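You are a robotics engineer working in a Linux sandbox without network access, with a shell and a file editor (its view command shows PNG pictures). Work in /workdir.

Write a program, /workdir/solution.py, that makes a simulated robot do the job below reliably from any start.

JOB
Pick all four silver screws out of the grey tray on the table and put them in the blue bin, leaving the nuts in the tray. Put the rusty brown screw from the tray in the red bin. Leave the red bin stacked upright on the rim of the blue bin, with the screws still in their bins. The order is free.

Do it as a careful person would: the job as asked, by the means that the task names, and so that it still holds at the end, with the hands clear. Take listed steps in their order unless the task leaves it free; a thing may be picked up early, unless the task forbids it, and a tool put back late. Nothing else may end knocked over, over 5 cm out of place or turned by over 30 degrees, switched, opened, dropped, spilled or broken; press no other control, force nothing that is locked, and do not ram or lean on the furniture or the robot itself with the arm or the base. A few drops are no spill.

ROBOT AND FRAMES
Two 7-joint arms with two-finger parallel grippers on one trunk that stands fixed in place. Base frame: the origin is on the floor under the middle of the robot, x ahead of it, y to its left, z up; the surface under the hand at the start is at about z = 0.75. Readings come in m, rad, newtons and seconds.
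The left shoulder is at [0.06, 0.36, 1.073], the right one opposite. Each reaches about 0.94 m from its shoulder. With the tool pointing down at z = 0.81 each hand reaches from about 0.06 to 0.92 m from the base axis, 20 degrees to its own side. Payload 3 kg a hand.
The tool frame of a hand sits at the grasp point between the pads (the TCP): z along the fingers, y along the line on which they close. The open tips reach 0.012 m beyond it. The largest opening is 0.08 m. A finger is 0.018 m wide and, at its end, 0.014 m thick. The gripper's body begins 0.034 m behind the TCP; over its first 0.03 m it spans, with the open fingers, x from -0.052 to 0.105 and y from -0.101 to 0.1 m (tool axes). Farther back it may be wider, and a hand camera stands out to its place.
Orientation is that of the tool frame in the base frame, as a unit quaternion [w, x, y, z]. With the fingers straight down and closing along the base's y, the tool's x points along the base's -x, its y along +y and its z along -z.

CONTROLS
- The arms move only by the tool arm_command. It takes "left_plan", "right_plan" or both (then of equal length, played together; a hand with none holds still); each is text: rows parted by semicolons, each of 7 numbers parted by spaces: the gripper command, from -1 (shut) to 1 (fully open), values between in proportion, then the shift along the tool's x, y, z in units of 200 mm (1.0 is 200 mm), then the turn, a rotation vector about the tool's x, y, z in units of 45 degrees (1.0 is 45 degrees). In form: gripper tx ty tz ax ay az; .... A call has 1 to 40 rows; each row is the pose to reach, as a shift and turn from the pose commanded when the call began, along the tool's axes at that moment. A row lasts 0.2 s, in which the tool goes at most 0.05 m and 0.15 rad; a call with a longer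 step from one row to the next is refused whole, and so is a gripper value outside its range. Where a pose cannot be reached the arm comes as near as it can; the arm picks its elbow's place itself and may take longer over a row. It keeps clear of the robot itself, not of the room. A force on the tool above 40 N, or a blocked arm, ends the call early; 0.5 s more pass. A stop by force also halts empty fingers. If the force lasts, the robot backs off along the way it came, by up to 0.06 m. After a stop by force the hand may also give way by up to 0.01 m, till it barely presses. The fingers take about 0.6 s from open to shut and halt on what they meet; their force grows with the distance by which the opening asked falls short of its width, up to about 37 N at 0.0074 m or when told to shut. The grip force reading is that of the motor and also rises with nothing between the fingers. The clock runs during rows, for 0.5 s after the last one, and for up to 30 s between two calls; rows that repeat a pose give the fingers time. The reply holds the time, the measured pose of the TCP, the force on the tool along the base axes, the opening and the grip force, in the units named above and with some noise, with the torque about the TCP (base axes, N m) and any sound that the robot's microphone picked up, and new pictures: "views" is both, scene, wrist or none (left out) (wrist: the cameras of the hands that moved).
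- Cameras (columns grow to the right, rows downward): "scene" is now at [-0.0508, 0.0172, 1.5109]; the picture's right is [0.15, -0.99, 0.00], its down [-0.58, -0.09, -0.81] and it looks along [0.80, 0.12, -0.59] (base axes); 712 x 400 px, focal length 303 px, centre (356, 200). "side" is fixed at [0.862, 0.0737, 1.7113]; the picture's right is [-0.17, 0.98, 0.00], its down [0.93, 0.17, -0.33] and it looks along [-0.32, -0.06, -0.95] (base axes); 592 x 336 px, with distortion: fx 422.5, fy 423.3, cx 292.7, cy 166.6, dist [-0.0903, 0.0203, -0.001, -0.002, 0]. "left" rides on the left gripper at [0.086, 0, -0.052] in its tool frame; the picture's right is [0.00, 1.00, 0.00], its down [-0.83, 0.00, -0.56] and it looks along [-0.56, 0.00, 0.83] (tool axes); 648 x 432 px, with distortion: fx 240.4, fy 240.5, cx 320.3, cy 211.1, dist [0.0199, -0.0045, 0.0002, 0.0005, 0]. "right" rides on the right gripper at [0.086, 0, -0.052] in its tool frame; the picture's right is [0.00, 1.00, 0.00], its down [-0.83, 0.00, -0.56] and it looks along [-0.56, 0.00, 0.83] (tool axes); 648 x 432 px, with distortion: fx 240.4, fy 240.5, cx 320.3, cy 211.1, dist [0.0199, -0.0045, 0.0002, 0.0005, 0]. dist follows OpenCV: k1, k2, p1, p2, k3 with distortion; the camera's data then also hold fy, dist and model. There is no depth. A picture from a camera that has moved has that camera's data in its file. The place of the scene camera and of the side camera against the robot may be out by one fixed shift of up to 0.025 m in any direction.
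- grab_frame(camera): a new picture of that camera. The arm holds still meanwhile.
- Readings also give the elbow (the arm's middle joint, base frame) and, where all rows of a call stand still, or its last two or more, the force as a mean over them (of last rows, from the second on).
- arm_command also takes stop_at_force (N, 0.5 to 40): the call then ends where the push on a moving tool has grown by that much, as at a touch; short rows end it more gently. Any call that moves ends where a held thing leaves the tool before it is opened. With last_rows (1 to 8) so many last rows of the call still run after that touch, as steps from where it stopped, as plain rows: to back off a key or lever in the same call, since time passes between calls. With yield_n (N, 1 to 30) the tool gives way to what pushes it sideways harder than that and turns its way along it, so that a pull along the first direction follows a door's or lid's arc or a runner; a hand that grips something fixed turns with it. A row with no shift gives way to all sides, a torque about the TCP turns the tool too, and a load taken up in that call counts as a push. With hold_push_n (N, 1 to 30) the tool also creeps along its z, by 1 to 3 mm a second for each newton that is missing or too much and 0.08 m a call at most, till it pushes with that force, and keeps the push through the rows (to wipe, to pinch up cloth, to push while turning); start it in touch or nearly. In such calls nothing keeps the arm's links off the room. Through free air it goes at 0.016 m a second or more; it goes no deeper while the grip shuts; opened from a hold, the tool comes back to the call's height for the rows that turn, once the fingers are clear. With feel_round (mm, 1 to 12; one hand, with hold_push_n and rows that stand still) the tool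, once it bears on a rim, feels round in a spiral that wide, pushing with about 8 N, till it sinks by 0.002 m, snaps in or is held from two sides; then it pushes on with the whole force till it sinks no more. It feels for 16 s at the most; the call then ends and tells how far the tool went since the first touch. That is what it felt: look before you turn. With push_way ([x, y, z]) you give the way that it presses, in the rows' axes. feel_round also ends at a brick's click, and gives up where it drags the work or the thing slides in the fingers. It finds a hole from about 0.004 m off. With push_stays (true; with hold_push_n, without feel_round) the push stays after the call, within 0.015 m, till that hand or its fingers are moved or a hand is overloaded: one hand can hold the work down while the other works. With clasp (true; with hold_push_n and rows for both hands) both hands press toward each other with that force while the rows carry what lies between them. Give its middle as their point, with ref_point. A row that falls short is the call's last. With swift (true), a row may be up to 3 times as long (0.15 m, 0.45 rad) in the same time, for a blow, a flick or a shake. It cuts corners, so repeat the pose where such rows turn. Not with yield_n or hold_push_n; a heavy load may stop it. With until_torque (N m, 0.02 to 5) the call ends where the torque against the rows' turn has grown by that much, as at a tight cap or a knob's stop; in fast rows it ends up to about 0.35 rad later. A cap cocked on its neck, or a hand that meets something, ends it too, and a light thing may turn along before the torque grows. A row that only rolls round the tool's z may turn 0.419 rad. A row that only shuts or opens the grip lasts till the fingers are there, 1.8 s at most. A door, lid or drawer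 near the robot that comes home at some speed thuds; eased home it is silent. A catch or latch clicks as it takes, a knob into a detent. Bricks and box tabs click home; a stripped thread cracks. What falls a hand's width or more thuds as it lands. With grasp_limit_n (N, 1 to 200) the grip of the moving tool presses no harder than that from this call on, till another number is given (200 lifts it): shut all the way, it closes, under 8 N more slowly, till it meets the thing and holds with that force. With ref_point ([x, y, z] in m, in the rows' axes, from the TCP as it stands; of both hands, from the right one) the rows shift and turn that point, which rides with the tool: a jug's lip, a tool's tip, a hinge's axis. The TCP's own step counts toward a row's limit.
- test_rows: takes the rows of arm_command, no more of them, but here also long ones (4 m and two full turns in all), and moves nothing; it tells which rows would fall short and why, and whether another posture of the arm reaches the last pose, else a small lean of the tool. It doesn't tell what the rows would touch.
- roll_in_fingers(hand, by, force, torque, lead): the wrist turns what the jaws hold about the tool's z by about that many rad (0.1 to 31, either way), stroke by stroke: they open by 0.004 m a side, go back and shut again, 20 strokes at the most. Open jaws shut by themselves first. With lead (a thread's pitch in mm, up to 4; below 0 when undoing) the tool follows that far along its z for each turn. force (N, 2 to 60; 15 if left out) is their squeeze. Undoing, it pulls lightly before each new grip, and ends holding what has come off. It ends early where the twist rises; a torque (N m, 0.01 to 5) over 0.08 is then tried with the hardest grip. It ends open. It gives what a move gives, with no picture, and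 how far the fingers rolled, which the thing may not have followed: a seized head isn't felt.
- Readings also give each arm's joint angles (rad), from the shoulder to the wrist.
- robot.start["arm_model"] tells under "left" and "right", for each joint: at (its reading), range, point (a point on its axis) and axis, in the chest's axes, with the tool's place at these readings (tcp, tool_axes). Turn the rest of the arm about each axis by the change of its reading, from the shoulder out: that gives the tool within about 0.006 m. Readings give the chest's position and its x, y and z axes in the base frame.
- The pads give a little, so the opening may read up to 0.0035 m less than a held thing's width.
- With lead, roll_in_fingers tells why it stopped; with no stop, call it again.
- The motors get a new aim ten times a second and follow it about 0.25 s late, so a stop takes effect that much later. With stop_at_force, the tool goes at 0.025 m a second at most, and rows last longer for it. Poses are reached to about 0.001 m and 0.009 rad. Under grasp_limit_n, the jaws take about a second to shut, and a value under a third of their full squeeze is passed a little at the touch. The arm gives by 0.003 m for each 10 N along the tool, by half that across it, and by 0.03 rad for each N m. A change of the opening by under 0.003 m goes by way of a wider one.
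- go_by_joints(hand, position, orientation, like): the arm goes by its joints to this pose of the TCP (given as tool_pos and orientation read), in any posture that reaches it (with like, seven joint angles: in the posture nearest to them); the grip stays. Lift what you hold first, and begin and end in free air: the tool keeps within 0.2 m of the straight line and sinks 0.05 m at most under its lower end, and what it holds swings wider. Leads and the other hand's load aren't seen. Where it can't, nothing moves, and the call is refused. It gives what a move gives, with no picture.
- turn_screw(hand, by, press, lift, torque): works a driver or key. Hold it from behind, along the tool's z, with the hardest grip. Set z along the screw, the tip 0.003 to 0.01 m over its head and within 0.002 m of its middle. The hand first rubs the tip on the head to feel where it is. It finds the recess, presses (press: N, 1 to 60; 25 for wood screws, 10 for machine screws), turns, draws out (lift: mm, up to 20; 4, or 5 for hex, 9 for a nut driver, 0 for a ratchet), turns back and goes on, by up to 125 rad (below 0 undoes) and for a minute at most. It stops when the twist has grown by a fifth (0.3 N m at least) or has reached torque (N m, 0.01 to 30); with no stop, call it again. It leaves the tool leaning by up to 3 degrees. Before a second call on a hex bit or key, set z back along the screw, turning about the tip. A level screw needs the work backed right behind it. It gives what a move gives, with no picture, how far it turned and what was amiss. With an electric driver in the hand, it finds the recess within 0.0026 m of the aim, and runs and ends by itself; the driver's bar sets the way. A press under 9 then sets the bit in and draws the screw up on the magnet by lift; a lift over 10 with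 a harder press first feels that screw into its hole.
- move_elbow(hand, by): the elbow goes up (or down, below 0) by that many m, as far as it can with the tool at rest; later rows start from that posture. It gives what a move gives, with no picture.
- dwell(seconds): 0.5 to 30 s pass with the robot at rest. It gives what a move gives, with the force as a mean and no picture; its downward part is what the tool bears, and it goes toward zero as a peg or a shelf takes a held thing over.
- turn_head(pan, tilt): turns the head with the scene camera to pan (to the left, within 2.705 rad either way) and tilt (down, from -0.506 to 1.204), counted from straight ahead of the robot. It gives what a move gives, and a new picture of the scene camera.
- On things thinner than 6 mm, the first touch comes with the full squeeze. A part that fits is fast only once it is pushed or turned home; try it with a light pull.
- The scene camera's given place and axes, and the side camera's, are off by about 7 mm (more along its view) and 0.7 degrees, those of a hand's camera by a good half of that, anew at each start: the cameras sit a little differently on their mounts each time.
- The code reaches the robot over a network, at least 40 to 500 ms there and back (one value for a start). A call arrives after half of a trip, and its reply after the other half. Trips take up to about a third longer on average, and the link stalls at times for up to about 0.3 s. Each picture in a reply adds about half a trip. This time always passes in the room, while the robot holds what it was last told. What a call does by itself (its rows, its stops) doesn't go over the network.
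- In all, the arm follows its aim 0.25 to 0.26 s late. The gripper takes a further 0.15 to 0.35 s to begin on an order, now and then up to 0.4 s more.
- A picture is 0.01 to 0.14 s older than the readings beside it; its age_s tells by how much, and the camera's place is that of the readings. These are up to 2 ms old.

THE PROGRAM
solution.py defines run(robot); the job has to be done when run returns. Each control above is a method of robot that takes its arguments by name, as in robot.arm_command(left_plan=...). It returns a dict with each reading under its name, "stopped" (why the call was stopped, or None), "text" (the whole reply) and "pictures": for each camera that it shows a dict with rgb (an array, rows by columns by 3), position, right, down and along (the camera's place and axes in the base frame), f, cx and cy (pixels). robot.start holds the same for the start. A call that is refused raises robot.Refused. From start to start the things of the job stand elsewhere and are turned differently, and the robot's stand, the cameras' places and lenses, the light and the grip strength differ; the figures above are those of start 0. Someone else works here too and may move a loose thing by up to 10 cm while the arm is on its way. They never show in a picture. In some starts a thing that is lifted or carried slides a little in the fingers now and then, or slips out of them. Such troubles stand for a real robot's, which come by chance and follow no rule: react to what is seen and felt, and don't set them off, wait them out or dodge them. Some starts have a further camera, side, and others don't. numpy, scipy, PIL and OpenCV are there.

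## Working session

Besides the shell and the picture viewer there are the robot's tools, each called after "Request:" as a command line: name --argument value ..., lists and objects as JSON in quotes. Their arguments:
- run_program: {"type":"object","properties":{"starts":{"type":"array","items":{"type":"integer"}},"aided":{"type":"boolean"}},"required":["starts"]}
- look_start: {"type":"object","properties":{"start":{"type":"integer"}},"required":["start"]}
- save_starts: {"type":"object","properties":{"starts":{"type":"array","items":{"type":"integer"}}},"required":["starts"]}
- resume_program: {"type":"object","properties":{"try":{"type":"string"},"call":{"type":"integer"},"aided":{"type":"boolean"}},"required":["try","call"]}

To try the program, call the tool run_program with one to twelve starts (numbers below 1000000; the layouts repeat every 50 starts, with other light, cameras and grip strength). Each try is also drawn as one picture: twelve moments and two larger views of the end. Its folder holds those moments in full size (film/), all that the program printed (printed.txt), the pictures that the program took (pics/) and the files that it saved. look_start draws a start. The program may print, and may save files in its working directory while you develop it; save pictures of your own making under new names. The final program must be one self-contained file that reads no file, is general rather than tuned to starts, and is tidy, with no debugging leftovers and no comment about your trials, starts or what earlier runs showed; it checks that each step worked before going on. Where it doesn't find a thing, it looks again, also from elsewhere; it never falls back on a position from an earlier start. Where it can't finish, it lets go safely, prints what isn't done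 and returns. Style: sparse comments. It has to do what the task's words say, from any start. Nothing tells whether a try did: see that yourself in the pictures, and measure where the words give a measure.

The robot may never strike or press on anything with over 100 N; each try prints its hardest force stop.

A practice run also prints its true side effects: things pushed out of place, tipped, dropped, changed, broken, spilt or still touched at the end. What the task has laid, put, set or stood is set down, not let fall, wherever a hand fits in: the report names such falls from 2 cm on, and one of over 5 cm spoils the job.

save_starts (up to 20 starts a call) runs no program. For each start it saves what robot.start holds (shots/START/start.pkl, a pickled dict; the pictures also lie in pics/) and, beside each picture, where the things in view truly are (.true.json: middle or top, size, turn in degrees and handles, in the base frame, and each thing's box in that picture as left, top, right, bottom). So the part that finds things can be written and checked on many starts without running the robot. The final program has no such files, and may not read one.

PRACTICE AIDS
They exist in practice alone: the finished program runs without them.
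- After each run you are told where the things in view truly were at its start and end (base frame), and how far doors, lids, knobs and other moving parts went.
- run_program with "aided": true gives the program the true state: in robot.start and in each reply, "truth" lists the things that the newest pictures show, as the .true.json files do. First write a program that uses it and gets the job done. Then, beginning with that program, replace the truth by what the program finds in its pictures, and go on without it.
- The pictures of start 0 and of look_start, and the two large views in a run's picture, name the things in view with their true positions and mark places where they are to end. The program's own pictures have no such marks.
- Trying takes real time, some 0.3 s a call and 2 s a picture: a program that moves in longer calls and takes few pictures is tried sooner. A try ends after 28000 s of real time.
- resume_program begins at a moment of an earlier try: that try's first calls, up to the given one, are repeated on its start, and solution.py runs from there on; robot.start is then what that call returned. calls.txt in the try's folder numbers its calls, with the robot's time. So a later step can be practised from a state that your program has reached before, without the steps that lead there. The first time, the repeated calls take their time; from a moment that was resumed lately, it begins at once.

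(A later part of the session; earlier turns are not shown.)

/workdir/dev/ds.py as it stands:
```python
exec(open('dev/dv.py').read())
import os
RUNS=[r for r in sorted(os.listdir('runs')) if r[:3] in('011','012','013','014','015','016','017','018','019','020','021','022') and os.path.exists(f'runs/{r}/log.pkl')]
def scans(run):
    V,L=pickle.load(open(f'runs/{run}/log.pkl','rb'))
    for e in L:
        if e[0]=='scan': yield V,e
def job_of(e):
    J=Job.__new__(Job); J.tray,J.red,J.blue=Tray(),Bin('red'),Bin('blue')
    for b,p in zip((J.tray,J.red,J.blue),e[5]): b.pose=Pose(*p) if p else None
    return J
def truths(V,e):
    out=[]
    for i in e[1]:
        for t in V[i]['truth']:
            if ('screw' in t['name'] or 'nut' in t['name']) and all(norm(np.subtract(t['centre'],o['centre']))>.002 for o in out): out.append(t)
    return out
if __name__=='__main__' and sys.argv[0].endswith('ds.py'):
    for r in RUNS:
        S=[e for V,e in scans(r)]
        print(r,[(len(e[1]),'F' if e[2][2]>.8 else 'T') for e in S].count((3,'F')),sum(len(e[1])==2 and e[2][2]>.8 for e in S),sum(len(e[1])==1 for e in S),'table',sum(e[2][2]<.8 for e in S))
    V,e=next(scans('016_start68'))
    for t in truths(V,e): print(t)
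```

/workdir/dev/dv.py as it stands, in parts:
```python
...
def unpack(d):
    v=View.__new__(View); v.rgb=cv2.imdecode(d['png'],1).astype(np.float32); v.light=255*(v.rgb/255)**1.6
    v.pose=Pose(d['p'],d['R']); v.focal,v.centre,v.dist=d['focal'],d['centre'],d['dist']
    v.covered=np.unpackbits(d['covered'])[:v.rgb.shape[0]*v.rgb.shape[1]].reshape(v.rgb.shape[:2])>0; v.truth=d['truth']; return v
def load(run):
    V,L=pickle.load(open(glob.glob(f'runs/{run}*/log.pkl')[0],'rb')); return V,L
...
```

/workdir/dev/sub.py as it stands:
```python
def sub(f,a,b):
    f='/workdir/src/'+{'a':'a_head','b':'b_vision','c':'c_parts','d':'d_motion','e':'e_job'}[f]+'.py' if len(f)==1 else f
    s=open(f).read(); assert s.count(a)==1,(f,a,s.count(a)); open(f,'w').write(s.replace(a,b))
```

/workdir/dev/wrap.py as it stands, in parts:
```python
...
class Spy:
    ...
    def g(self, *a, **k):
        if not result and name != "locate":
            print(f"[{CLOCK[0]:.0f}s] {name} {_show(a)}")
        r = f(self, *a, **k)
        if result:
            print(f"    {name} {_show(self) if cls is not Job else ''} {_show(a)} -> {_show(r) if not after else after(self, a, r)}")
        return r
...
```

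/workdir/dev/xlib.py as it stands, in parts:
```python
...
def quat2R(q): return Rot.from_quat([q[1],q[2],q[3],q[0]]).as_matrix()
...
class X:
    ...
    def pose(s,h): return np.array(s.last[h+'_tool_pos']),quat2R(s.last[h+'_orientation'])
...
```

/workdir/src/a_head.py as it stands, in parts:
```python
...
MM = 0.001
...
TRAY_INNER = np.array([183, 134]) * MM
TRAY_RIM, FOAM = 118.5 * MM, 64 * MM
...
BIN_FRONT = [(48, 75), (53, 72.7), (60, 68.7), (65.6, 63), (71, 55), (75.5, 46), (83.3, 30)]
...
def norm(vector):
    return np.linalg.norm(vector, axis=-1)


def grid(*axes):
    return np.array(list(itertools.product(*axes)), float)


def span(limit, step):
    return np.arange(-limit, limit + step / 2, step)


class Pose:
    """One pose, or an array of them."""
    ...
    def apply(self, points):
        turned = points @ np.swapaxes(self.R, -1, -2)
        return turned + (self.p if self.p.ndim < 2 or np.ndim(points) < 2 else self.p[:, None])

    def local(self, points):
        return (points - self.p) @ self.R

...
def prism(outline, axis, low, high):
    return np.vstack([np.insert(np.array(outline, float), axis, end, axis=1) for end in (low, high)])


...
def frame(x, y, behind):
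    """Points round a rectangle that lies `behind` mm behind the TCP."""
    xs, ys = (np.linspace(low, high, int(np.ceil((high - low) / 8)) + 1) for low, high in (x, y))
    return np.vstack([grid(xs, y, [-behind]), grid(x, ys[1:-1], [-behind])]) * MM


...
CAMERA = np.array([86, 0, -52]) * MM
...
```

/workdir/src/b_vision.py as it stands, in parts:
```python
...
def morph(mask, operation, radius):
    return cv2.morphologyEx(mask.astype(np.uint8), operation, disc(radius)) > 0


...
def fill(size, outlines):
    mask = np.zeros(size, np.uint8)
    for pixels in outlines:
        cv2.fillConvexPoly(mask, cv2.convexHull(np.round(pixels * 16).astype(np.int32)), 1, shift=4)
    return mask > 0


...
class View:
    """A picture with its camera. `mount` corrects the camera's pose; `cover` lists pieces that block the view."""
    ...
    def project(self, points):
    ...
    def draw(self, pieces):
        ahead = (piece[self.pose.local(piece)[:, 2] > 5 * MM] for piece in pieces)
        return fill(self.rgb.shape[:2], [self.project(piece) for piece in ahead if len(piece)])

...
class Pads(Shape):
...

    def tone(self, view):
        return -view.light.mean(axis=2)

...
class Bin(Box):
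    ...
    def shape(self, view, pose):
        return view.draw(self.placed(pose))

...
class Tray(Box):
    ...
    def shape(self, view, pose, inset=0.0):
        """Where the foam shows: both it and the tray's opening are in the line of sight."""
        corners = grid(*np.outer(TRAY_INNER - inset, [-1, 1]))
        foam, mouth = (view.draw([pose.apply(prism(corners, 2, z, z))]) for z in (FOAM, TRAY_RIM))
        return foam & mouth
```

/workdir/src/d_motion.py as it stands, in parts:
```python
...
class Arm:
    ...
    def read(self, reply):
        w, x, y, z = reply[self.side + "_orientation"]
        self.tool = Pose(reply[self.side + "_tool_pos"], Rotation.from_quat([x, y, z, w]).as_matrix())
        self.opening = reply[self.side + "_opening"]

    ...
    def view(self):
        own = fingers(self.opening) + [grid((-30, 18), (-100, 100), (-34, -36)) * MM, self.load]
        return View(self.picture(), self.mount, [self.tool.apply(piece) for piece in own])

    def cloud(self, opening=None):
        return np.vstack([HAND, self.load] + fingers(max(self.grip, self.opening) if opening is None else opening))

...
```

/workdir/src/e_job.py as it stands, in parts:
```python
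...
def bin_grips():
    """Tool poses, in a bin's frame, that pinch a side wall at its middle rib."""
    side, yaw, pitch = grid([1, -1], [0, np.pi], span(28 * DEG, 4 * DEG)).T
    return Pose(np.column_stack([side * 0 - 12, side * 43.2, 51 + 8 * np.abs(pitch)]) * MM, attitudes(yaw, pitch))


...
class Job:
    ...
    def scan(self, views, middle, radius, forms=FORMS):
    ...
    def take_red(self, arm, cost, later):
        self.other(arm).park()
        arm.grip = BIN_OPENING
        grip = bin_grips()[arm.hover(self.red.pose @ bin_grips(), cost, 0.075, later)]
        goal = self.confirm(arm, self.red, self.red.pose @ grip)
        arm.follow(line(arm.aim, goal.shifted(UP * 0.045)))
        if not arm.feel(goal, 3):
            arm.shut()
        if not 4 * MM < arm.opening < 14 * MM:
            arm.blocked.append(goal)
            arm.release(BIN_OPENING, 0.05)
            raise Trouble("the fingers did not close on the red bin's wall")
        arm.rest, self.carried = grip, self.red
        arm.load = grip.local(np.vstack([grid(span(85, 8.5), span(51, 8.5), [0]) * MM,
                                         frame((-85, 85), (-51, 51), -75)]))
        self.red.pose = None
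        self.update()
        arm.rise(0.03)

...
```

Request:
run_program --starts '[5,6,7,8,9,10,11,12]' --aided true

```text
start 5: the program ran to its end; ended at 900 s after 489 calls; force stops 0; side effects: none; picture: runs/021_start5/film.png
truly, at the start (base frame, m): button head screw middle [0.7, -0.074, 0.826], turned -90.0 degrees; blue parts bin middle [0.761, 0.164, 0.787], turned -119.0 degrees; button head screw middle [0.688, -0.194, 0.819], turned -90.0 degrees; button head screw middle [0.76, -0.194, 0.826], turned -90.0 degrees; button head screw middle [0.808, -0.194, 0.819], turned -90.0 degrees; rusty screw middle [0.688, -0.134, 0.819], turned -90.0 degrees; red parts bin middle [0.264, 0.131, 0.787], turned 27.0 degrees; blue bin's stacking rim top [0.762, 0.164, 0.819], turned -119.0 degrees; grey tray middle [0.75, -0.134, 0.809], turned -90.0 degrees; hex nut middle [0.785, -0.121, 0.817], turned -71.0 degrees; foam insert middle [0.75, -0.134, 0.784], turned -90.0 degrees; hex nut middle [0.776, -0.102, 0.817], turned -105.0 degrees; hex nut middle [0.802, -0.119, 0.817], turned -48.0 degrees; hex nut middle [0.807, -0.108, 0.817], turned -85.0 degrees; hex nut middle [0.798, -0.077, 0.817], turned -62.0 degrees; scale power key middle [0.472, -0.499, 0.784], slid to -0.0 (shut 0.0, open 0.002)
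truly, at the end (base frame, m): blue parts bin middle [0.764, 0.169, 0.787], turned -119.0 degrees; button head screw middle [0.688, -0.194, 0.819], turned -90.0 degrees; button head screw middle [0.808, -0.193, 0.819], turned -90.0 degrees; red parts bin middle [0.765, 0.169, 0.857], turned -119.0 degrees; blue bin's stacking rim top [0.765, 0.169, 0.819], turned -119.0 degrees; gauge lifting knob middle [0.5, -0.765, 0.919], slid to -0.0 (shut 0.0, open 0.025); gauge power key middle [0.485, -0.765, 0.886], slid to -0.0 (shut 0.0, open 0.002); scale tare key middle [0.472, -0.535, 0.784], slid to -0.0 (shut 0.0, open 0.002); scale part dial middle [0.481, -0.642, 0.793], turned to -45.0 degrees (shut -45.0, open 45.0); scale power key middle [0.472, -0.499, 0.784], slid to -0.0 (shut 0.0, open 0.002); counting scale middle [0.57, -0.57, 0.782], turned -90.0 degrees; thickness gauge middle [0.525, -0.765, 0.842], turned -90.0 degrees; pick-up magnet middle [0.58, 0.61, 0.783], turned -90.0 degrees
truly, parts that move: scale power key slides from 0 (shut) to 2 (open) mm: -0 at the start, -0 to -0 on the way, -0 at the end; gauge lifting knob slides from 0 (shut) to 25 (open) mm: -0 at the start, -0 to -0 on the way, -0 at the end; scale tare key slides from 0 (shut) to 2 (open) mm: -0 at the start, -0 to -0 on the way, -0 at the end; scale part dial turns from -45 (shut) to 45 (open) degrees: -45 at the start, -45 to -45 on the way, -45 at the end; top right small parts cabinet drawer slides from 0 (shut) to 125 (open) mm: 0 at the start, 0 to 0 on the way, 0 at the end; middle right small parts cabinet drawer slides from 0 (shut) to 125 (open) mm: 0 at the start, 0 to 0 on the way, 0 at the end; bottom right small parts cabinet drawer slides from 0 (shut) to 125 (open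) mm: 0 at the start, 0 to 0 on the way, 0 at the end; gauge power key slides from 0 (shut) to 2 (open) mm: -0 at the start, -0 to -0 on the way, -0 at the end
lies where one was seen|no screw lies where one was seen|the screw has moved|no screw lies where one was seen|no screw lies where one was seen|no screw lies where one was seen|no screw lies where one was seen|no screw lies where one was seen|no screw lies where one was seen|no screw lies where one was seen|check [-1.9  0.9 -1.6 -0.5 -0.4 -0.5] 0|Not done: 3 silver screw(s) not put in the blue bin.
cpu 91 views 95

start 6: the program ran to its end; ended at 966 s after 542 calls; force stops 0; side effects: none; picture: runs/021_start6/film.png
truly, at the start (base frame, m): button head screw middle [0.7, 0.098, 0.826], turned -90.0 degrees; blue parts bin middle [0.739, 0.35, 0.787], turned -164.0 degrees; button head screw middle [0.688, -0.022, 0.819], turned -90.0 degrees; button head screw middle [0.76, -0.022, 0.826], turned -90.0 degrees; button head screw middle [0.808, -0.022, 0.819], turned -90.0 degrees; rusty screw middle [0.688, 0.038, 0.819], turned -90.0 degrees; red parts bin middle [0.265, 0.182, 0.787], turned -111.0 degrees; blue bin's stacking rim top [0.739, 0.349, 0.819], turned -164.0 degrees; pick-up magnet middle [0.58, 0.56, 0.783], turned -90.0 degrees; grey tray middle [0.75, 0.038, 0.809], turned -90.0 degrees; hex nut middle [0.785, 0.051, 0.817], turned -71.0 degrees; foam insert middle [0.75, 0.038, 0.784], turned -90.0 degrees; hex nut middle [0.776, 0.07, 0.817], turned -105.0 degrees; hex nut middle [0.802, 0.053, 0.817], turned -48.0 degrees; hex nut middle [0.807, 0.064, 0.817], turned -85.0 degrees; top right small parts cabinet drawer middle [0.893, 0.546, 0.944],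 slid to 0.0 (shut 0.0, open 0.125)
truly, at the end (base frame, m): blue parts bin middle [0.735, 0.348, 0.787], turned -164.0 degrees; button head screw middle [0.688, -0.022, 0.819], turned -90.0 degrees; button head screw middle [0.72, 0.374, 0.757], turned -114.0 degrees; button head screw middle [0.808, -0.021, 0.819], turned -90.0 degrees; rusty screw middle [0.7, 0.38, 0.827], turned -55.0 degrees; red parts bin middle [0.735, 0.346, 0.857], turned -164.0 degrees; blue bin's stacking rim top [0.735, 0.347, 0.819], turned -164.0 degrees; gauge lifting knob middle [0.5, -0.815, 0.919], slid to -0.0 (shut 0.0, open 0.025); scale power key middle [0.472, -0.549, 0.784], slid to -0.0 (shut 0.0, open 0.002); scale tare key middle [0.472, -0.585, 0.784], slid to -0.0 (shut 0.0, open 0.002); gauge power key middle [0.485, -0.815, 0.886], slid to -0.0 (shut 0.0, open 0.002); scale part dial middle [0.481, -0.692, 0.793], turned to -45.0 degrees (shut -45.0, open 45.0); counting scale middle [0.57, -0.62, 0.782], turned -90.0 degrees; pick-up magnet middle [0.58, 0.56, 0.783], turned -90.0 degrees; thickness gauge middle [0.525, -0.815, 0.842], turned -90.0 degrees; tapped test plate middle [0.56, 0.74, 0.76], turned -90.0 degrees
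truly, parts that move: top right small parts cabinet drawer slides from 0 (shut) to 125 (open) mm: 0 at the start, 0 to 0 on the way, 0 at the end; gauge lifting knob slides from 0 (shut) to 25 (open) mm: -0 at the start, -0 to -0 on the way, -0 at the end; scale power key slides from 0 (shut) to 2 (open) mm: -0 at the start, -0 to -0 on the way, -0 at the end; scale tare key slides from 0 (shut) to 2 (open) mm: -0 at the start, -0 to -0 on the way, -0 at the end; scale part dial turns from -45 (shut) to 45 (open) degrees: -45 at the start, -45 to -45 on the way, -45 at the end; middle right small parts cabinet drawer slides from 0 (shut) to 125 (open) mm: 0 at the start, 0 to 0 on the way, 0 at the end; top third small parts cabinet drawer slides from 0 (shut) to 125 (open) mm: 0 at the start, 0 to 0 on the way, 0 at the end; middle third small parts cabinet drawer slides from 0 (shut) to 125 (open) mm: 0 at the start, 0 to 0 on the way, 0 at the end
has moved|the screw has moved|no screw lies where one was seen|no screw lies where one was seen|the screw has moved|no screw lies where one was seen|no screw lies where one was seen|the screw has moved|the screw has moved|the screw has moved|no screw lies where one was seen|no screw lies where one was seen|check [-1.6  0.5 -0.5  0.   0.3 -0.2] 0|Not done: 2 silver screw(s) not put in the blue bin.
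cpu 115 views 117

start 7: the program ran to its end; ended at 1269 s after 712 calls; force stops 0; side effects: none; picture: runs/021_start7/film.png
truly, at the start (base frame, m): button head screw middle [0.634, 0.01, 0.826], turned -90.0 degrees; blue parts bin middle [0.74, 0.249, 0.787], turned -68.0 degrees; button head screw middle [0.622, -0.11, 0.819], turned -90.0 degrees; button head screw middle [0.694, -0.11, 0.826], turned -90.0 degrees; button head screw middle [0.742, -0.11, 0.819], turned -90.0 degrees; rusty screw middle [0.622, -0.05, 0.819], turned -90.0 degrees; red parts bin middle [0.292, 0.263, 0.787], turned 8.0 degrees; blue bin's stacking rim top [0.741, 0.25, 0.819], turned -68.0 degrees; hex nut middle [0.719, -0.037, 0.817], turned -71.0 degrees; hex nut middle [0.71, -0.018, 0.817], turned -105.0 degrees; hex nut middle [0.736, -0.035, 0.817], turned -48.0 degrees; hex nut middle [0.741, -0.024, 0.817], turned -85.0 degrees; grey tray middle [0.684, -0.05, 0.809], turned -90.0 degrees; hex nut middle [0.732, 0.007, 0.817], turned -62.0 degrees; hex nut middle [0.761, -0.009, 0.82], turned -139.0 degrees; foam insert middle [0.684, -0.05, 0.784], turned -90.0 degrees
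truly, at the end (base frame, m): button head screw middle [0.633, 0.009, 0.826], turned -90.0 degrees; blue parts bin middle [0.742, 0.246, 0.787], turned -69.0 degrees; button head screw middle [0.742, -0.111, 0.819], turned -90.0 degrees; red parts bin middle [0.741, 0.245, 0.857], turned -69.0 degrees; blue bin's stacking rim top [0.743, 0.246, 0.819], turned -69.0 degrees; gauge lifting knob middle [0.55, -0.815, 0.919], slid to -0.0 (shut 0.0, open 0.025); scale power key middle [0.522, -0.549, 0.784], slid to -0.0 (shut 0.0, open 0.002); scale tare key middle [0.522, -0.585, 0.784], slid to -0.0 (shut 0.0, open 0.002); scale part dial middle [0.531, -0.692, 0.793], turned to -45.0 degrees (shut -45.0, open 45.0); counting scale middle [0.62, -0.62, 0.782], turned -90.0 degrees; pick-up magnet middle [0.63, 0.56, 0.783], turned -90.0 degrees
truly, parts that move: scale power key slides from 0 (shut) to 2 (open) mm: -0 at the start, -0 to -0 on the way, -0 at the end; scale tare key slides from 0 (shut) to 2 (open) mm: -0 at the start, -0 to -0 on the way, -0 at the end; scale part dial turns from -45 (shut) to 45 (open) degrees: -45 at the start, -45 to -45 on the way, -45 at the end; gauge lifting knob slides from 0 (shut) to 25 (open) mm: -0 at the start, -0 to -0 on the way, -0 at the end; top right small parts cabinet drawer slides from 0 (shut) to 125 (open) mm: 0 at the start, 0 to 0 on the way, 0 at the end; middle right small parts cabinet drawer slides from 0 (shut) to 125 (open) mm: 0 at the start, 0 to 0 on the way, 0 at the end; bottom right small parts cabinet drawer slides from 0 (shut) to 125 (open) mm: 0 at the start, 0 to 0 on the way, 0 at the end; top third small parts cabinet drawer slides from 0 (shut) to 125 (open) mm: 0 at the start, 0 to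 0 on the way, 0 at the end
 screw has moved|no screw lies where one was seen|no screw lies where one was seen|the screw has moved|no screw lies where one was seen|the screw has moved|the screw has moved|the screw has moved|the red bin's feet did not sink into the blue bin's rim|the red bin's feet did not sink into the blue bin's rim|check [ 0.2  0.4 -0.4  0.4 -0.3  0.1] 0|Not done: 2 silver screw(s) not put in the blue bin.
cpu 140 views 143

start 8: the program ran to its end; ended at 705 s after 435 calls; force stops 0; side effects: none; picture: runs/021_start8/film.png
truly, at the start (base frame, m): button head screw middle [0.7, 0.158, 0.826], turned -90.0 degrees; blue parts bin middle [0.777, 0.465, 0.787], turned -12.0 degrees; button head screw middle [0.688, 0.038, 0.819], turned -90.0 degrees; button head screw middle [0.76, 0.038, 0.826], turned -90.0 degrees; button head screw middle [0.808, 0.038, 0.819], turned -90.0 degrees; rusty screw middle [0.688, 0.098, 0.819], turned -90.0 degrees; red parts bin middle [0.398, 0.546, 0.787], turned 6.0 degrees; blue bin's stacking rim top [0.777, 0.466, 0.819], turned -12.0 degrees; pick-up magnet middle [0.58, 0.61, 0.783], turned -90.0 degrees; grey tray middle [0.75, 0.098, 0.809], turned -90.0 degrees; foam insert middle [0.75, 0.098, 0.784], turned -90.0 degrees; hex nut middle [0.776, 0.13, 0.817], turned -105.0 degrees; hex nut middle [0.785, 0.111, 0.817], turned -71.0 degrees; hex nut middle [0.802, 0.113, 0.817], turned -48.0 degrees; hex nut middle [0.807, 0.124, 0.817], turned -85.0 degrees; hex nut middle [0.798, 0.155, 0.817], turned -62.0 degrees
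truly, at the end (base frame, m): blue parts bin middle [0.774, 0.465, 0.787], turned -13.0 degrees; button head screw middle [0.688, 0.038, 0.819], turned -90.0 degrees; button head screw middle [0.774, 0.428, 0.765], turned -87.0 degrees; button head screw middle [0.808, 0.038, 0.819], turned -90.0 degrees; rusty screw middle [0.77, 0.423, 0.827], turned -106.0 degrees; red parts bin middle [0.773, 0.464, 0.857], turned -13.0 degrees; blue bin's stacking rim top [0.774, 0.466, 0.819], turned -13.0 degrees; gauge lifting knob middle [0.5, -0.765, 0.919], slid to -0.0 (shut 0.0, open 0.025); gauge power key middle [0.485, -0.765, 0.886], slid to -0.0 (shut 0.0, open 0.002); scale tare key middle [0.472, -0.535, 0.784], slid to -0.0 (shut 0.0, open 0.002); scale part dial middle [0.481, -0.642, 0.793], turned to -45.0 degrees (shut -45.0, open 45.0); scale power key middle [0.472, -0.499, 0.784], slid to -0.0 (shut 0.0, open 0.002); counting scale middle [0.57, -0.57, 0.782], turned -90.0 degrees; thickness gauge middle [0.525, -0.765, 0.842], turned -90.0 degrees; pick-up magnet middle [0.58, 0.61, 0.783], turned -90.0 degrees
truly, parts that move: scale tare key slides from 0 (shut) to 2 (open) mm: -0 at the start, -0 to -0 on the way, -0 at the end; scale power key slides from 0 (shut) to 2 (open) mm: -0 at the start, -0 to -0 on the way, -0 at the end; gauge lifting knob slides from 0 (shut) to 25 (open) mm: -0 at the start, -0 to -0 on the way, -0 at the end; scale part dial turns from -45 (shut) to 45 (open) degrees: -45 at the start, -45 to -45 on the way, -45 at the end; top right small parts cabinet drawer slides from 0 (shut) to 125 (open) mm: 0 at the start, 0 to 0 on the way, 0 at the end; top third small parts cabinet drawer slides from 0 (shut) to 125 (open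) mm: 0 at the start, 0 to 0 on the way, 0 at the end; middle right small parts cabinet drawer slides from 0 (shut) to 125 (open) mm: 0 at the start, 0 to 0 on the way, 0 at the end; middle third small parts cabinet drawer slides from 0 (shut) to 125 (open) mm: 0 at the start, 0 to 0 on the way, 0 at the end
een|no screw lies where one was seen|the screw has moved|no screw lies where one was seen|no screw lies where one was seen|no screw lies where one was seen|no screw lies where one was seen|the screw has moved|no screw lies where one was seen|no screw lies where one was seen|no screw lies where one was seen|check [ 0.8  0.3 -1.   0.  -0.3 -0.2] 0|Not done: 3 silver screw(s) not put in the blue bin.
cpu 109 views 99

start 9: the program ran to its end; ended at 860 s after 466 calls; force stops 0; side effects: none; picture: runs/021_start9/film.png
truly, at the start (base frame, m): button head screw middle [0.506, 0.01, 0.826], turned -90.0 degrees; blue parts bin middle [0.472, 0.333, 0.787], turned -89.0 degrees; button head screw middle [0.494, -0.11, 0.819], turned -90.0 degrees; button head screw middle [0.566, -0.11, 0.826], turned -90.0 degrees; button head screw middle [0.614, -0.11, 0.819], turned -90.0 degrees; rusty screw middle [0.494, -0.05, 0.819], turned -90.0 degrees; red parts bin middle [0.235, 0.038, 0.787], turned -174.0 degrees; blue bin's stacking rim top [0.473, 0.333, 0.819], turned -89.0 degrees; hex nut middle [0.591, -0.037, 0.817], turned -71.0 degrees; hex nut middle [0.582, -0.018, 0.817], turned -105.0 degrees; hex nut middle [0.608, -0.035, 0.817], turned -48.0 degrees; grey tray middle [0.556, -0.05, 0.809], turned -90.0 degrees; hex nut middle [0.613, -0.024, 0.817], turned -85.0 degrees; foam insert middle [0.556, -0.05, 0.784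], turned -90.0 degrees; hex nut middle [0.604, 0.007, 0.817], turned -62.0 degrees; hex nut middle [0.633, -0.009, 0.82], turned -139.0 degrees
truly, at the end (base frame, m): button head screw middle [0.506, 0.009, 0.826], turned -90.0 degrees; blue parts bin middle [0.472, 0.33, 0.787], turned -89.0 degrees; button head screw middle [0.614, -0.111, 0.819], turned -90.0 degrees; rusty screw middle [0.44, 0.332, 0.827], turned -152.0 degrees; red parts bin middle [0.471, 0.33, 0.857], turned -89.0 degrees; blue bin's stacking rim top [0.473, 0.33, 0.819], turned -89.0 degrees; gauge lifting knob middle [0.5, -0.815, 0.919], slid to -0.0 (shut 0.0, open 0.025); scale power key middle [0.472, -0.549, 0.784], slid to -0.0 (shut 0.0, open 0.002); scale tare key middle [0.472, -0.585, 0.784], slid to -0.0 (shut 0.0, open 0.002); scale part dial middle [0.481, -0.692, 0.793], turned to -45.0 degrees (shut -45.0, open 45.0); counting scale middle [0.57, -0.62, 0.782], turned -90.0 degrees; pick-up magnet middle [0.58, 0.56, 0.783], turned -90.0 degrees; thickness gauge middle [0.525, -0.815, 0.842], turned -90.0 degrees; tapped test plate middle [0.56, 0.74, 0.76], turned -90.0 degrees
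truly, parts that move: scale power key slides from 0 (shut) to 2 (open) mm: -0 at the start, -0 to -0 on the way, -0 at the end; scale tare key slides from 0 (shut) to 2 (open) mm: -0 at the start, -0 to -0 on the way, -0 at the end; scale part dial turns from -45 (shut) to 45 (open) degrees: -45 at the start, -45 to -45 on the way, -45 at the end; gauge lifting knob slides from 0 (shut) to 25 (open) mm: -0 at the start, -0 to -0 on the way, -0 at the end; top right small parts cabinet drawer slides from 0 (shut) to 125 (open) mm: 0 at the start, 0 to 0 on the way, 0 at the end; middle right small parts cabinet drawer slides from 0 (shut) to 125 (open) mm: 0 at the start, 0 to 0 on the way, 0 at the end
e was seen|no screw lies where one was seen|no screw lies where one was seen|no screw lies where one was seen|no screw lies where one was seen|no screw lies where one was seen|no screw lies where one was seen|no screw lies where one was seen|no screw lies where one was seen|no screw lies where one was seen|check [ 0.9 -1.  -0.4  0.8 -0.3 -0.7] 0|Not done: 2 silver screw(s) not put in the blue bin.
cpu 96 views 101

start 10: the program ran to its end; ended at 777 s after 458 calls; force stops 0; side effects: none; picture: runs/021_start10/film.png
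truly, at the start (base frame, m): button head screw middle [0.7, 0.066, 0.826], turned -90.0 degrees; blue parts bin middle [0.652, 0.351, 0.787], turned 123.0 degrees; button head screw middle [0.688, -0.054, 0.819], turned -90.0 degrees; button head screw middle [0.76, -0.054, 0.826], turned -90.0 degrees; button head screw middle [0.808, -0.054, 0.819], turned -90.0 degrees; rusty screw middle [0.688, 0.006, 0.819], turned -90.0 degrees; red parts bin middle [0.377, 0.046, 0.787], turned -30.0 degrees; blue bin's stacking rim top [0.651, 0.351, 0.819], turned 123.0 degrees; grey tray middle [0.75, 0.006, 0.809], turned -90.0 degrees; foam insert middle [0.75, 0.006, 0.784], turned -90.0 degrees; hex nut middle [0.785, 0.019, 0.817], turned -71.0 degrees; hex nut middle [0.776, 0.038, 0.817], turned -105.0 degrees; pick-up magnet middle [0.58, 0.51, 0.783], turned -90.0 degrees; hex nut middle [0.802, 0.021, 0.817], turned -48.0 degrees
truly, at the end (base frame, m): button head screw middle [0.7, 0.065, 0.826], turned -90.0 degrees; blue parts bin middle [0.651, 0.353, 0.787], turned 123.0 degrees; button head screw middle [0.689, -0.055, 0.819], turned -90.0 degrees; button head screw middle [0.809, -0.055, 0.819], turned -90.0 degrees; red parts bin middle [0.65, 0.353, 0.857], turned 123.0 degrees; blue bin's stacking rim top [0.65, 0.352, 0.819], turned 123.0 degrees; scale power key middle [0.472, -0.599, 0.784], slid to -0.0 (shut 0.0, open 0.002); scale tare key middle [0.472, -0.635, 0.784], slid to -0.0 (shut 0.0, open 0.002); gauge lifting knob middle [0.5, -0.865, 0.919], slid to -0.0 (shut 0.0, open 0.025); scale part dial middle [0.481, -0.742, 0.793], turned to -45.0 degrees (shut -45.0, open 45.0); counting scale middle [0.57, -0.67, 0.782], turned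 -90.0 degrees; pick-up magnet middle [0.58, 0.51, 0.783], turned -90.0 degrees; tapped test plate middle [0.56, 0.69, 0.76], turned -90.0 degrees
truly, parts that move: scale power key slides from 0 (shut) to 2 (open) mm: -0 at the start, -0 to -0 on the way, -0 at the end; scale tare key slides from 0 (shut) to 2 (open) mm: -0 at the start, -0 to -0 on the way, -0 at the end; gauge lifting knob slides from 0 (shut) to 25 (open) mm: -0 at the start, -0 to -0 on the way, -0 at the end; scale part dial turns from -45 (shut) to 45 (open) degrees: -45 at the start, -45 to -45 on the way, -45 at the end; top right small parts cabinet drawer slides from 0 (shut) to 125 (open) mm: 0 at the start, 0 to 0 on the way, 0 at the end; middle right small parts cabinet drawer slides from 0 (shut) to 125 (open) mm: 0 at the start, 0 to 0 on the way, 0 at the end; top third small parts cabinet drawer slides from 0 (shut) to 125 (open) mm: 0 at the start, 0 to 0 on the way, 0 at the end; middle third small parts cabinet drawer slides from 0 (shut) to 125 (open) mm: 0 at the start, 0 to 0 on the way, 0 at the end
lies where one was seen|no screw lies where one was seen|the screw has moved|no screw lies where one was seen|no screw lies where one was seen|no screw lies where one was seen|no screw lies where one was seen|no screw lies where one was seen|no screw lies where one was seen|no screw lies where one was seen|check [-0.7  0.9 -0.3 -0.2  0.2  0.2] 0|Not done: 3 silver screw(s) not put in the blue bin.
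cpu 101 views 101

start 11: the program ran to its end; ended at 915 s after 476 calls; force stops 0; side effects: none; picture: runs/021_start11/film.png
truly, at the start (base frame, m): button head screw middle [0.653, -0.14, 0.826], turned -90.0 degrees; blue parts bin middle [0.707, 0.139, 0.787], turned 71.0 degrees; button head screw middle [0.641, -0.26, 0.819], turned -90.0 degrees; button head screw middle [0.713, -0.26, 0.826], turned -90.0 degrees; button head screw middle [0.761, -0.26, 0.819], turned -90.0 degrees; rusty screw middle [0.641, -0.2, 0.819], turned -90.0 degrees; red parts bin middle [0.501, 0.198, 0.787], turned -143.0 degrees; blue bin's stacking rim top [0.706, 0.14, 0.819], turned 71.0 degrees; hex nut middle [0.729, -0.168, 0.817], turned -105.0 degrees; grey tray middle [0.703, -0.2, 0.809], turned -90.0 degrees; hex nut middle [0.738, -0.187, 0.817], turned -71.0 degrees; foam insert middle [0.703, -0.2, 0.784], turned -90.0 degrees; hex nut middle [0.755, -0.185, 0.817], turned -48.0 degrees; hex nut middle [0.751, -0.143, 0.817], turned -62.0 degrees; hex nut middle [0.76, -0.174, 0.817], turned -85.0 degrees; hex nut middle [0.758, -0.128, 0.817], turned -39.0 degrees
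truly, at the end (base frame, m): blue parts bin middle [0.706, 0.136, 0.787], turned 71.0 degrees; button head screw middle [0.641, -0.26, 0.819], turned -90.0 degrees; button head screw middle [0.713, -0.259, 0.826], turned -90.0 degrees; button head screw middle [0.761, -0.261, 0.819], turned -90.0 degrees; rusty screw middle [0.721, 0.126, 0.827], turned 168.0 degrees; red parts bin middle [0.706, 0.137, 0.857], turned 71.0 degrees; blue bin's stacking rim top [0.705, 0.137, 0.819], turned 71.0 degrees; scale power key middle [0.622, -0.699, 0.784], slid to -0.0 (shut 0.0, open 0.002); scale tare key middle [0.622, -0.735, 0.784], slid to -0.0 (shut 0.0, open 0.002)
truly, parts that move: scale power key slides from 0 (shut) to 2 (open) mm: -0 at the start, -0 to -0 on the way, -0 at the end; scale tare key slides from 0 (shut) to 2 (open) mm: -0 at the start, -0 to -0 on the way, -0 at the end; top right small parts cabinet drawer slides from 0 (shut) to 125 (open) mm: 0 at the start, 0 to 0 on the way, 0 at the end; middle right small parts cabinet drawer slides from 0 (shut) to 125 (open) mm: 0 at the start, 0 to 0 on the way, 0 at the end; bottom right small parts cabinet drawer slides from 0 (shut) to 125 (open) mm: 0 at the start, 0 to 0 on the way, 0 at the end
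e was seen|no screw lies where one was seen|no screw lies where one was seen|no screw lies where one was seen|no screw lies where one was seen|no screw lies where one was seen|no screw lies where one was seen|no screw lies where one was seen|no screw lies where one was seen|no screw lies where one was seen|check [ 0.5 -0.1 -0.9  0.3  0.3 -0.4] 0|Not done: 4 silver screw(s) not put in the blue bin.
cpu 101 views 96

start 12: the program ran to its end; ended at 930 s after 539 calls; force stops 0; side effects: none; picture: runs/021_start12/film.png
truly, at the start (base frame, m): button head screw middle [0.7, -0.119, 0.826], turned -90.0 degrees; blue parts bin middle [0.695, 0.185, 0.787], turned 35.0 degrees; button head screw middle [0.688, -0.239, 0.819], turned -90.0 degrees; button head screw middle [0.76, -0.239, 0.826], turned -90.0 degrees; button head screw middle [0.808, -0.239, 0.819], turned -90.0 degrees; rusty screw middle [0.688, -0.179, 0.819], turned -90.0 degrees; red parts bin middle [0.391, 0.113, 0.787], turned 2.0 degrees; blue bin's stacking rim top [0.694, 0.186, 0.819], turned 35.0 degrees; scale power key middle [0.472, -0.499, 0.784], slid to -0.0 (shut 0.0, open 0.002); scale tare key middle [0.472, -0.535, 0.784], slid to -0.0 (shut 0.0, open 0.002); grey tray middle [0.75, -0.179, 0.809], turned -90.0 degrees; counting scale middle [0.57, -0.57, 0.782], turned -90.0 degrees; foam insert middle [0.75, -0.179, 0.784], turned -90.0 degrees; hex nut middle [0.776, -0.147, 0.817], turned -105.0 degrees; hex nut middle [0.785, -0.166, 0.817], turned -71.0 degrees
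truly, at the end (base frame, m): blue parts bin middle [0.697, 0.187, 0.787], turned 35.0 degrees; button head screw middle [0.688, -0.239, 0.819], turned -90.0 degrees; button head screw middle [0.71, 0.154, 0.757], turned -66.0 degrees; button head screw middle [0.808, -0.239, 0.819], turned -90.0 degrees; rusty screw middle [0.688, -0.179, 0.819], turned -90.0 degrees; red parts bin middle [0.697, 0.187, 0.857], turned 35.0 degrees; blue bin's stacking rim top [0.696, 0.188, 0.819], turned 35.0 degrees; gauge lifting knob middle [0.5, -0.765, 0.919], slid to -0.0 (shut 0.0, open 0.025); gauge power key middle [0.486, -0.765, 0.886], slid to -0.0 (shut 0.0, open 0.002); scale tare key middle [0.472, -0.535, 0.784], slid to -0.0 (shut 0.0, open 0.002); scale part dial middle [0.481, -0.642, 0.793], turned to -45.0 degrees (shut -45.0, open 45.0); scale power key middle [0.472, -0.499, 0.784], slid to -0.0 (shut 0.0, open 0.002); counting scale middle [0.57, -0.57, 0.782], turned -90.0 degrees; thickness gauge middle [0.525, -0.765, 0.842], turned -90.0 degrees; pick-up magnet middle [0.58, 0.61, 0.783], turned -90.0 degrees
truly, parts that move: scale power key slides from 0 (shut) to 2 (open) mm: -0 at the start, -0 to -0 on the way, -0 at the end; scale tare key slides from 0 (shut) to 2 (open) mm: -0 at the start, -0 to -0 on the way, -0 at the end; gauge lifting knob slides from 0 (shut) to 25 (open) mm: -0 at the start, -0 to -0 on the way, -0 at the end; scale part dial turns from -45 (shut) to 45 (open) degrees: -45 at the start, -45 to -45 on the way, -45 at the end; top right small parts cabinet drawer slides from 0 (shut) to 125 (open) mm: 0 at the start, 0 to 0 on the way, 0 at the end; middle right small parts cabinet drawer slides from 0 (shut) to 125 (open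) mm: 0 at the start, 0 to 0 on the way, 0 at the end; gauge power key slides from 0 (shut) to 2 (open) mm: -0 at the start, -0 to -0 on the way, -0 at the end
w lies where one was seen|no screw lies where one was seen|no screw lies where one was seen|no screw lies where one was seen|no screw lies where one was seen|no screw lies where one was seen|no screw lies where one was seen|no screw lies where one was seen|check [-0.3  0.6  0.1  0.   0.1 -0.1] 0|Not done: 3 silver screw(s) not put in the blue bin.|Not done: 1 rusty screw(s) not put in the red bin.
cpu 121 views 119
```

```bash
cd /workdir && cat > dev/t18.py <<'EOF'
exec(open('dev/ds.py').read())
V,L=load('021_start11')
E=[e for e in L if e[0]=='scan' and len(e[1])==2][:3]
new=View.draw
old=lambda self,pieces: fill(self.rgb.shape[:2],[self.project(p) for p in pieces])
for e in E:
    vs=[unpack(V[i]) for i in e[1]]; J=job_of(e)
    corners=J.tray.pose.apply(prism(grid(*np.outer(TRAY_INNER,[-1,1])),2,FOAM,TRAY_RIM))
    for name,f in (('new',new),('old',old)):
        View.draw=f
        print(name,[(p.form,round(p.score,2)) for p in J.scan(vs,e[2],e[3]) if p.form!='nut'],'corners behind camera',[(v.pose.local(corners)[:,2]<.005).sum() for v in vs])
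# load outline of start 5
grip=[g for g in bin_grips() if g.p[1]<0 and g.R[0,0]>0 and abs(np.degrees(np.arcsin(-g.R[2,0]))-16)<1][0]
print('camera in bin frame',grip.apply(CAMERA)/MM)
EOF
python3 dev/t18.py
```

```text
new [('standing', np.float64(0.83)), ('lying', np.float64(0.76))] corners behind camera [np.int64(2), np.int64(0)]
old [('standing', np.float64(0.83)), ('lying', np.float64(0.76))] corners behind camera [np.int64(2), np.int64(0)]
new [] corners behind camera [np.int64(0), np.int64(3)]
old [('lying', np.float64(0.81))] corners behind camera [np.int64(0), np.int64(3)]
new [] corners behind camera [np.int64(1), np.int64(1)]
old [('standing', np.float64(0.84)), ('lying', np.float64(0.75))] corners behind camera [np.int64(1), np.int64(1)]
camera in bin frame [ 85.0016 -43.2     79.5148]
```

```bash
cd /workdir && python3 - <<'EOF'
import sys; sys.path.insert(0,'dev')
from sub import sub
sub('b','''        ahead = (piece[self.pose.local(piece)[:, 2] > 5 * MM] for piece in pieces)
        return fill(self.rgb.shape[:2], [self.project(piece) for piece in ahead if len(piece)])''','''        return fill(self.rgb.shape[:2], [self.project(piece) for piece in pieces if len(piece)])''')
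sub('e','''        arm.load = grip.local(np.vstack([grid(span(85, 8.5), span(51, 8.5), [0]) * MM,
                                         frame((-85, 85), (-51, 51), -75)]))
''','''        arm.load = grip.local(self.red.cloud())
''')
sub('b','''    def tone(self, view):
        return view.light @ np.float32''','''    def cloud(self):
        """Points on the footprint and round the rim."""
        rim = frame((-85, 85), (-51, 51), 0)
        rim[:, 2] = np.interp(rim[:, 0], *np.transpose(BIN_FRONT) * MM)
        return np.vstack([grid(span(85, 8.5), span(51, 8.5), [0]) * MM, rim])

    def tone(self, view):
        return view.light @ np.float32''')
EOF
cat > dev/t19.py <<'EOF'
exec(open('dev/ds.py').read())
V,L=load('020_start5'); v=unpack(V[52])
grip=[g for g in bin_grips() if g.p[1]<0 and g.R[0,0]>0 and abs(np.degrees(np.arcsin(-g.R[2,0]))-16)<1][0]
m=min((e for e in L if e[0]=='move'),key=lambda e:norm(Pose(e[3],quat2R(e[4])).apply(CAMERA)-v.pose.p))
tool=Pose(m[3],quat2R(m[4]))
cov=v.draw([tool.apply(grip.local(Bin('red').cloud()))])
im=v.rgb[...,::-1].astype(np.uint8).copy(); im[morph(cov,cv2.MORPH_GRADIENT,1)]=(0,255,255); cv2.imwrite('v/a.png',im)
EOF
python3 dev/t19.py; python3 dev/t16.py 0 3 021; grep -B8 -A3 "did not sink" runs/021_start7/trace.txt | sed -E 's/ +/ /g' | cut -c1-170
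```

```text
time 156.12639355659485
close 31 true [('021_start5', 'l', 0.69), ('021_start8', 'l', 0.71), ('021_start5', 's', 0.72)] err 1.6 
     false 0 []
close table 1 true [('021_start5', 's', 0.78)] err 2.2 
     false 0 []
single 8 true [('021_start8', 'l', 0.76), ('021_start10', 'l', 0.81), ('021_start8', 'l', 0.81)] err 2.1 
     false 0 []
single table 1 true [('021_start5', 's', 0.86)] err 1.4 
     false 0 []
survey 133 true [('021_start8', 's', 0.66), ('021_start5', 'l', 0.69), ('021_start5', 'l', 0.69)] err 1.7 
     false 0 []
 find blue bin ((v118), [0.7409 0.2506 0.75 ] yaw -158.3 p/r -0.0/0.0) -> ([0.7411 0.2507 0.75 ] yaw -158.3 p/r -0.0/0.0, 0.4213)
 #591 TRUTH red parts bin [0.583, 0.223, 0.897] -15.0 -> [0.44, 0.172, 0.985] 105.0 tilt 14
 #595 TRUTH red parts bin [0.44, 0.172, 0.985] 105.0 -> [0.266, -0.091, 0.987] 60.0 tilt 14
 #599 TRUTH red parts bin [0.266, -0.091, 0.987] 60.0 -> [0.616, 0.188, 0.897] 0.0 tilt 14
 find blue bin ((v123), [0.7562 0.2557 0.75 ] yaw -160.0 p/r -0.0/0.0) -> ([0.7395 0.2498 0.75 ] yaw -158.1 p/r -0.0/0.0, 0.7864)
 #604 TRUTH red parts bin [0.616, 0.188, 0.897] 0.0 -> [0.74, 0.25, 0.862] -68.0 tilt 5
 blue [0.74, 0.25, 0.787] -68.0 0 red [0.74, 0.25, 0.862] -68.0 5
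 feel left ([0.7669 0.2124 0.8679] yaw 20.5 p/r -15.9/-5.0, 2) -> True at [0.767 0.2121 0.8779] yaw 20.3 p/r -15.9/-5.2 F [-0.9, 0.1, 0.6]
the red bin's feet did not sink into the blue bin's rim
[1111s] place_red (left)
 #609 TRUTH red parts bin [0.74, 0.25, 0.862] -68.0 -> [0.597, 0.214, 0.887] 0.0 tilt 14
 find blue bin ((v124), [0.7395 0.2498 0.75 ] yaw -158.1 p/r -0.0/0.0) -> ([0.7394 0.2503 0.75 ] yaw -159.3 p/r -0.0/0.0, 0.5388)
--
 find blue bin ((v128), [0.7397 0.2507 0.75 ] yaw -158.4 p/r -0.0/0.0) -> ([0.7397 0.2507 0.75 ] yaw -158.4 p/r -0.0/0.0, 0.4971)
 #631 TRUTH red parts bin [0.593, 0.226, 0.897] -15.0 -> [0.441, 0.173, 0.986] 105.0 tilt 14
 #635 TRUTH red parts bin [0.441, 0.173, 0.986] 105.0 -> [0.266, -0.09, 0.986] 60.0 tilt 14
 #639 TRUTH red parts bin [0.266, -0.09, 0.986] 60.0 -> [0.613, 0.191, 0.899] 0.0 tilt 14
 find blue bin ((v133), [0.7558 0.2553 0.75 ] yaw -160.0 p/r -0.0/0.0) -> ([0.7388 0.2496 0.75 ] yaw -157.9 p/r -0.0/0.0, 0.7692)
 #644 TRUTH red parts bin [0.613, 0.191, 0.899] 0.0 -> [0.738, 0.25, 0.862] -68.0 tilt 5
 blue [0.74, 0.25, 0.787] -68.0 0 red [0.738, 0.25, 0.862] -68.0 5
 feel left ([0.7663 0.2124 0.8679] yaw 20.6 p/r -15.9/-5.0, 2) -> True at [0.7648 0.2123 0.8777] yaw 20.7 p/r -15.9/-5.1 F [0.1, -0.7, 0.0]
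the red bin's feet did not sink into the blue bin's rim
[1170s] set_down (left)
 #649 TRUTH red parts bin [0.738, 0.25, 0.862] -68.0 -> [0.288, 0.011, 0.918] 45.0 tilt 14
 #654 TRUTH red parts bin [0.288, 0.011, 0.918] 45.0 -> [0.372, 0.179, 0.789] -60.0 tilt 2
```

View /workdir/v/a.png

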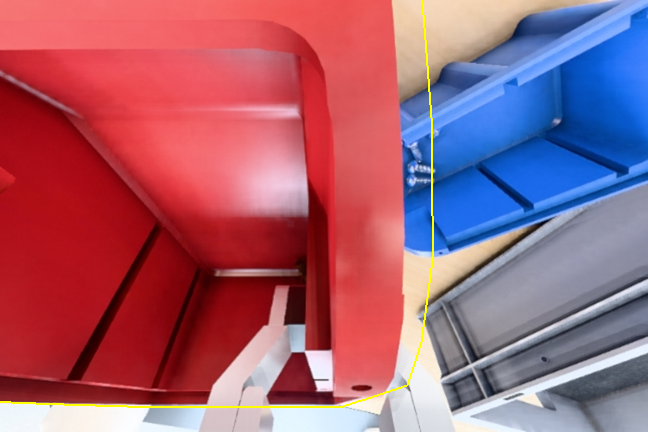

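```bash
cd /workdir && awk '/\] stack/{f=1} f' runs/021_start7/trace.txt | sed -E 's/ +/ /g; s/ p\/r -0.0\/0.0//g' | grep -v "^ blue\|^ red" | cut -c1-160 | (head -22; echo ...; tail -22); grep -h "TRUTH red" runs/021_start{5,6,8,9,10,11,12}/trace.txt | awk '{print $NF}' | tr '\n' ' '
```

```text
[997s] stack ()
 find blue bin ((v109), [0.7405 0.2492 0.75 ] yaw -158.5) -> ([0.74 0.2504 0.75 ] yaw -158.6, 0.9755)
 find blue bin ((v109, v110), [0.74 0.2504 0.75 ] yaw -158.6) -> ([0.7401 0.2498 0.75 ] yaw -158.4, 0.9231)
 find red bin ((v111), [0.2911 0.2641 0.75 ] yaw -81.5) -> ([0.2925 0.2623 0.75 ] yaw -81.6, 1.0000)
 find red bin ((v111, v112), [0.2925 0.2623 0.75 ] yaw -81.6) -> ([0.2927 0.2634 0.75 ] yaw -81.6, 0.9154)
[1034s] take_red (left, ..., ((poses, 0.0300), (poses, 0.0100)))
 refine red bin (v113) step [ 0.3137 -0.3762 0. 0. 0. 1.5402] share 0.99
 feel left ([0.3333 0.2813 0.8032] yaw 98.5 p/r -16.0/0.0, 3) -> False at [0.334 0.2815 0.8029] yaw 98.6 p/r -16.0/0.1 F [0.5, 0.1, 0.0]
 set_grip left (0, 7) -> 0.008
 set_grip left (0) -> 0.008
[1051s] place_red (left)
 #569 TRUTH red parts bin [0.292, 0.263, 0.787] 8.0 -> [0.599, 0.213, 0.889] 0.0 tilt 14
 find blue bin ((v114), [0.7401 0.2498 0.75 ] yaw -158.4) -> ([0.7392 0.25 0.75 ] yaw -159.3, 0.5514)
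 find blue bin ((v114), [0.7392 0.25 0.75 ] yaw -159.3) -> ([0.7392 0.25 0.75 ] yaw -159.3, 0.5514)
 #573 TRUTH red parts bin [0.599, 0.213, 0.889] 0.0 -> [0.596, 0.213, 0.89] 0.0 tilt 14
 find blue bin ((v115), [0.7392 0.25 0.75 ] yaw -159.3) -> ([0.7393 0.25 0.75 ] yaw -159.3, 0.5726)
 find blue bin ((v115), [0.7393 0.25 0.75 ] yaw -159.3) -> ([0.7393 0.25 0.75 ] yaw -159.3, 0.5726)
 #577 TRUTH red parts bin [0.596, 0.213, 0.89] 0.0 -> [0.369, 0.518, 1.106] 45.0 tilt 14
 #581 TRUTH red parts bin [0.369, 0.518, 1.106] 45.0 -> [0.563, 0.208, 0.897] -15.0 tilt 14
 find blue bin ((v117), [0.7203 0.2354 0.75 ] yaw -160.0) -> ([0.7389 0.2502 0.75 ] yaw -157.2, 0.5298)
 find blue bin ((v117), [0.7389 0.2502 0.75 ] yaw -157.2) -> ([0.739 0.2503 0.75 ] yaw -157.2, 0.5179)
 #585 TRUTH red parts bin [0.563, 0.208, 0.897] -15.0 -> [0.583, 0.223, 0.896] -15.0 tilt 14
...
16 5 5 0 16 5 5 1 0 4 5 5 0 0 5 5 0 0 5 5 0 0 5 5 0 0 5 5 0 
```

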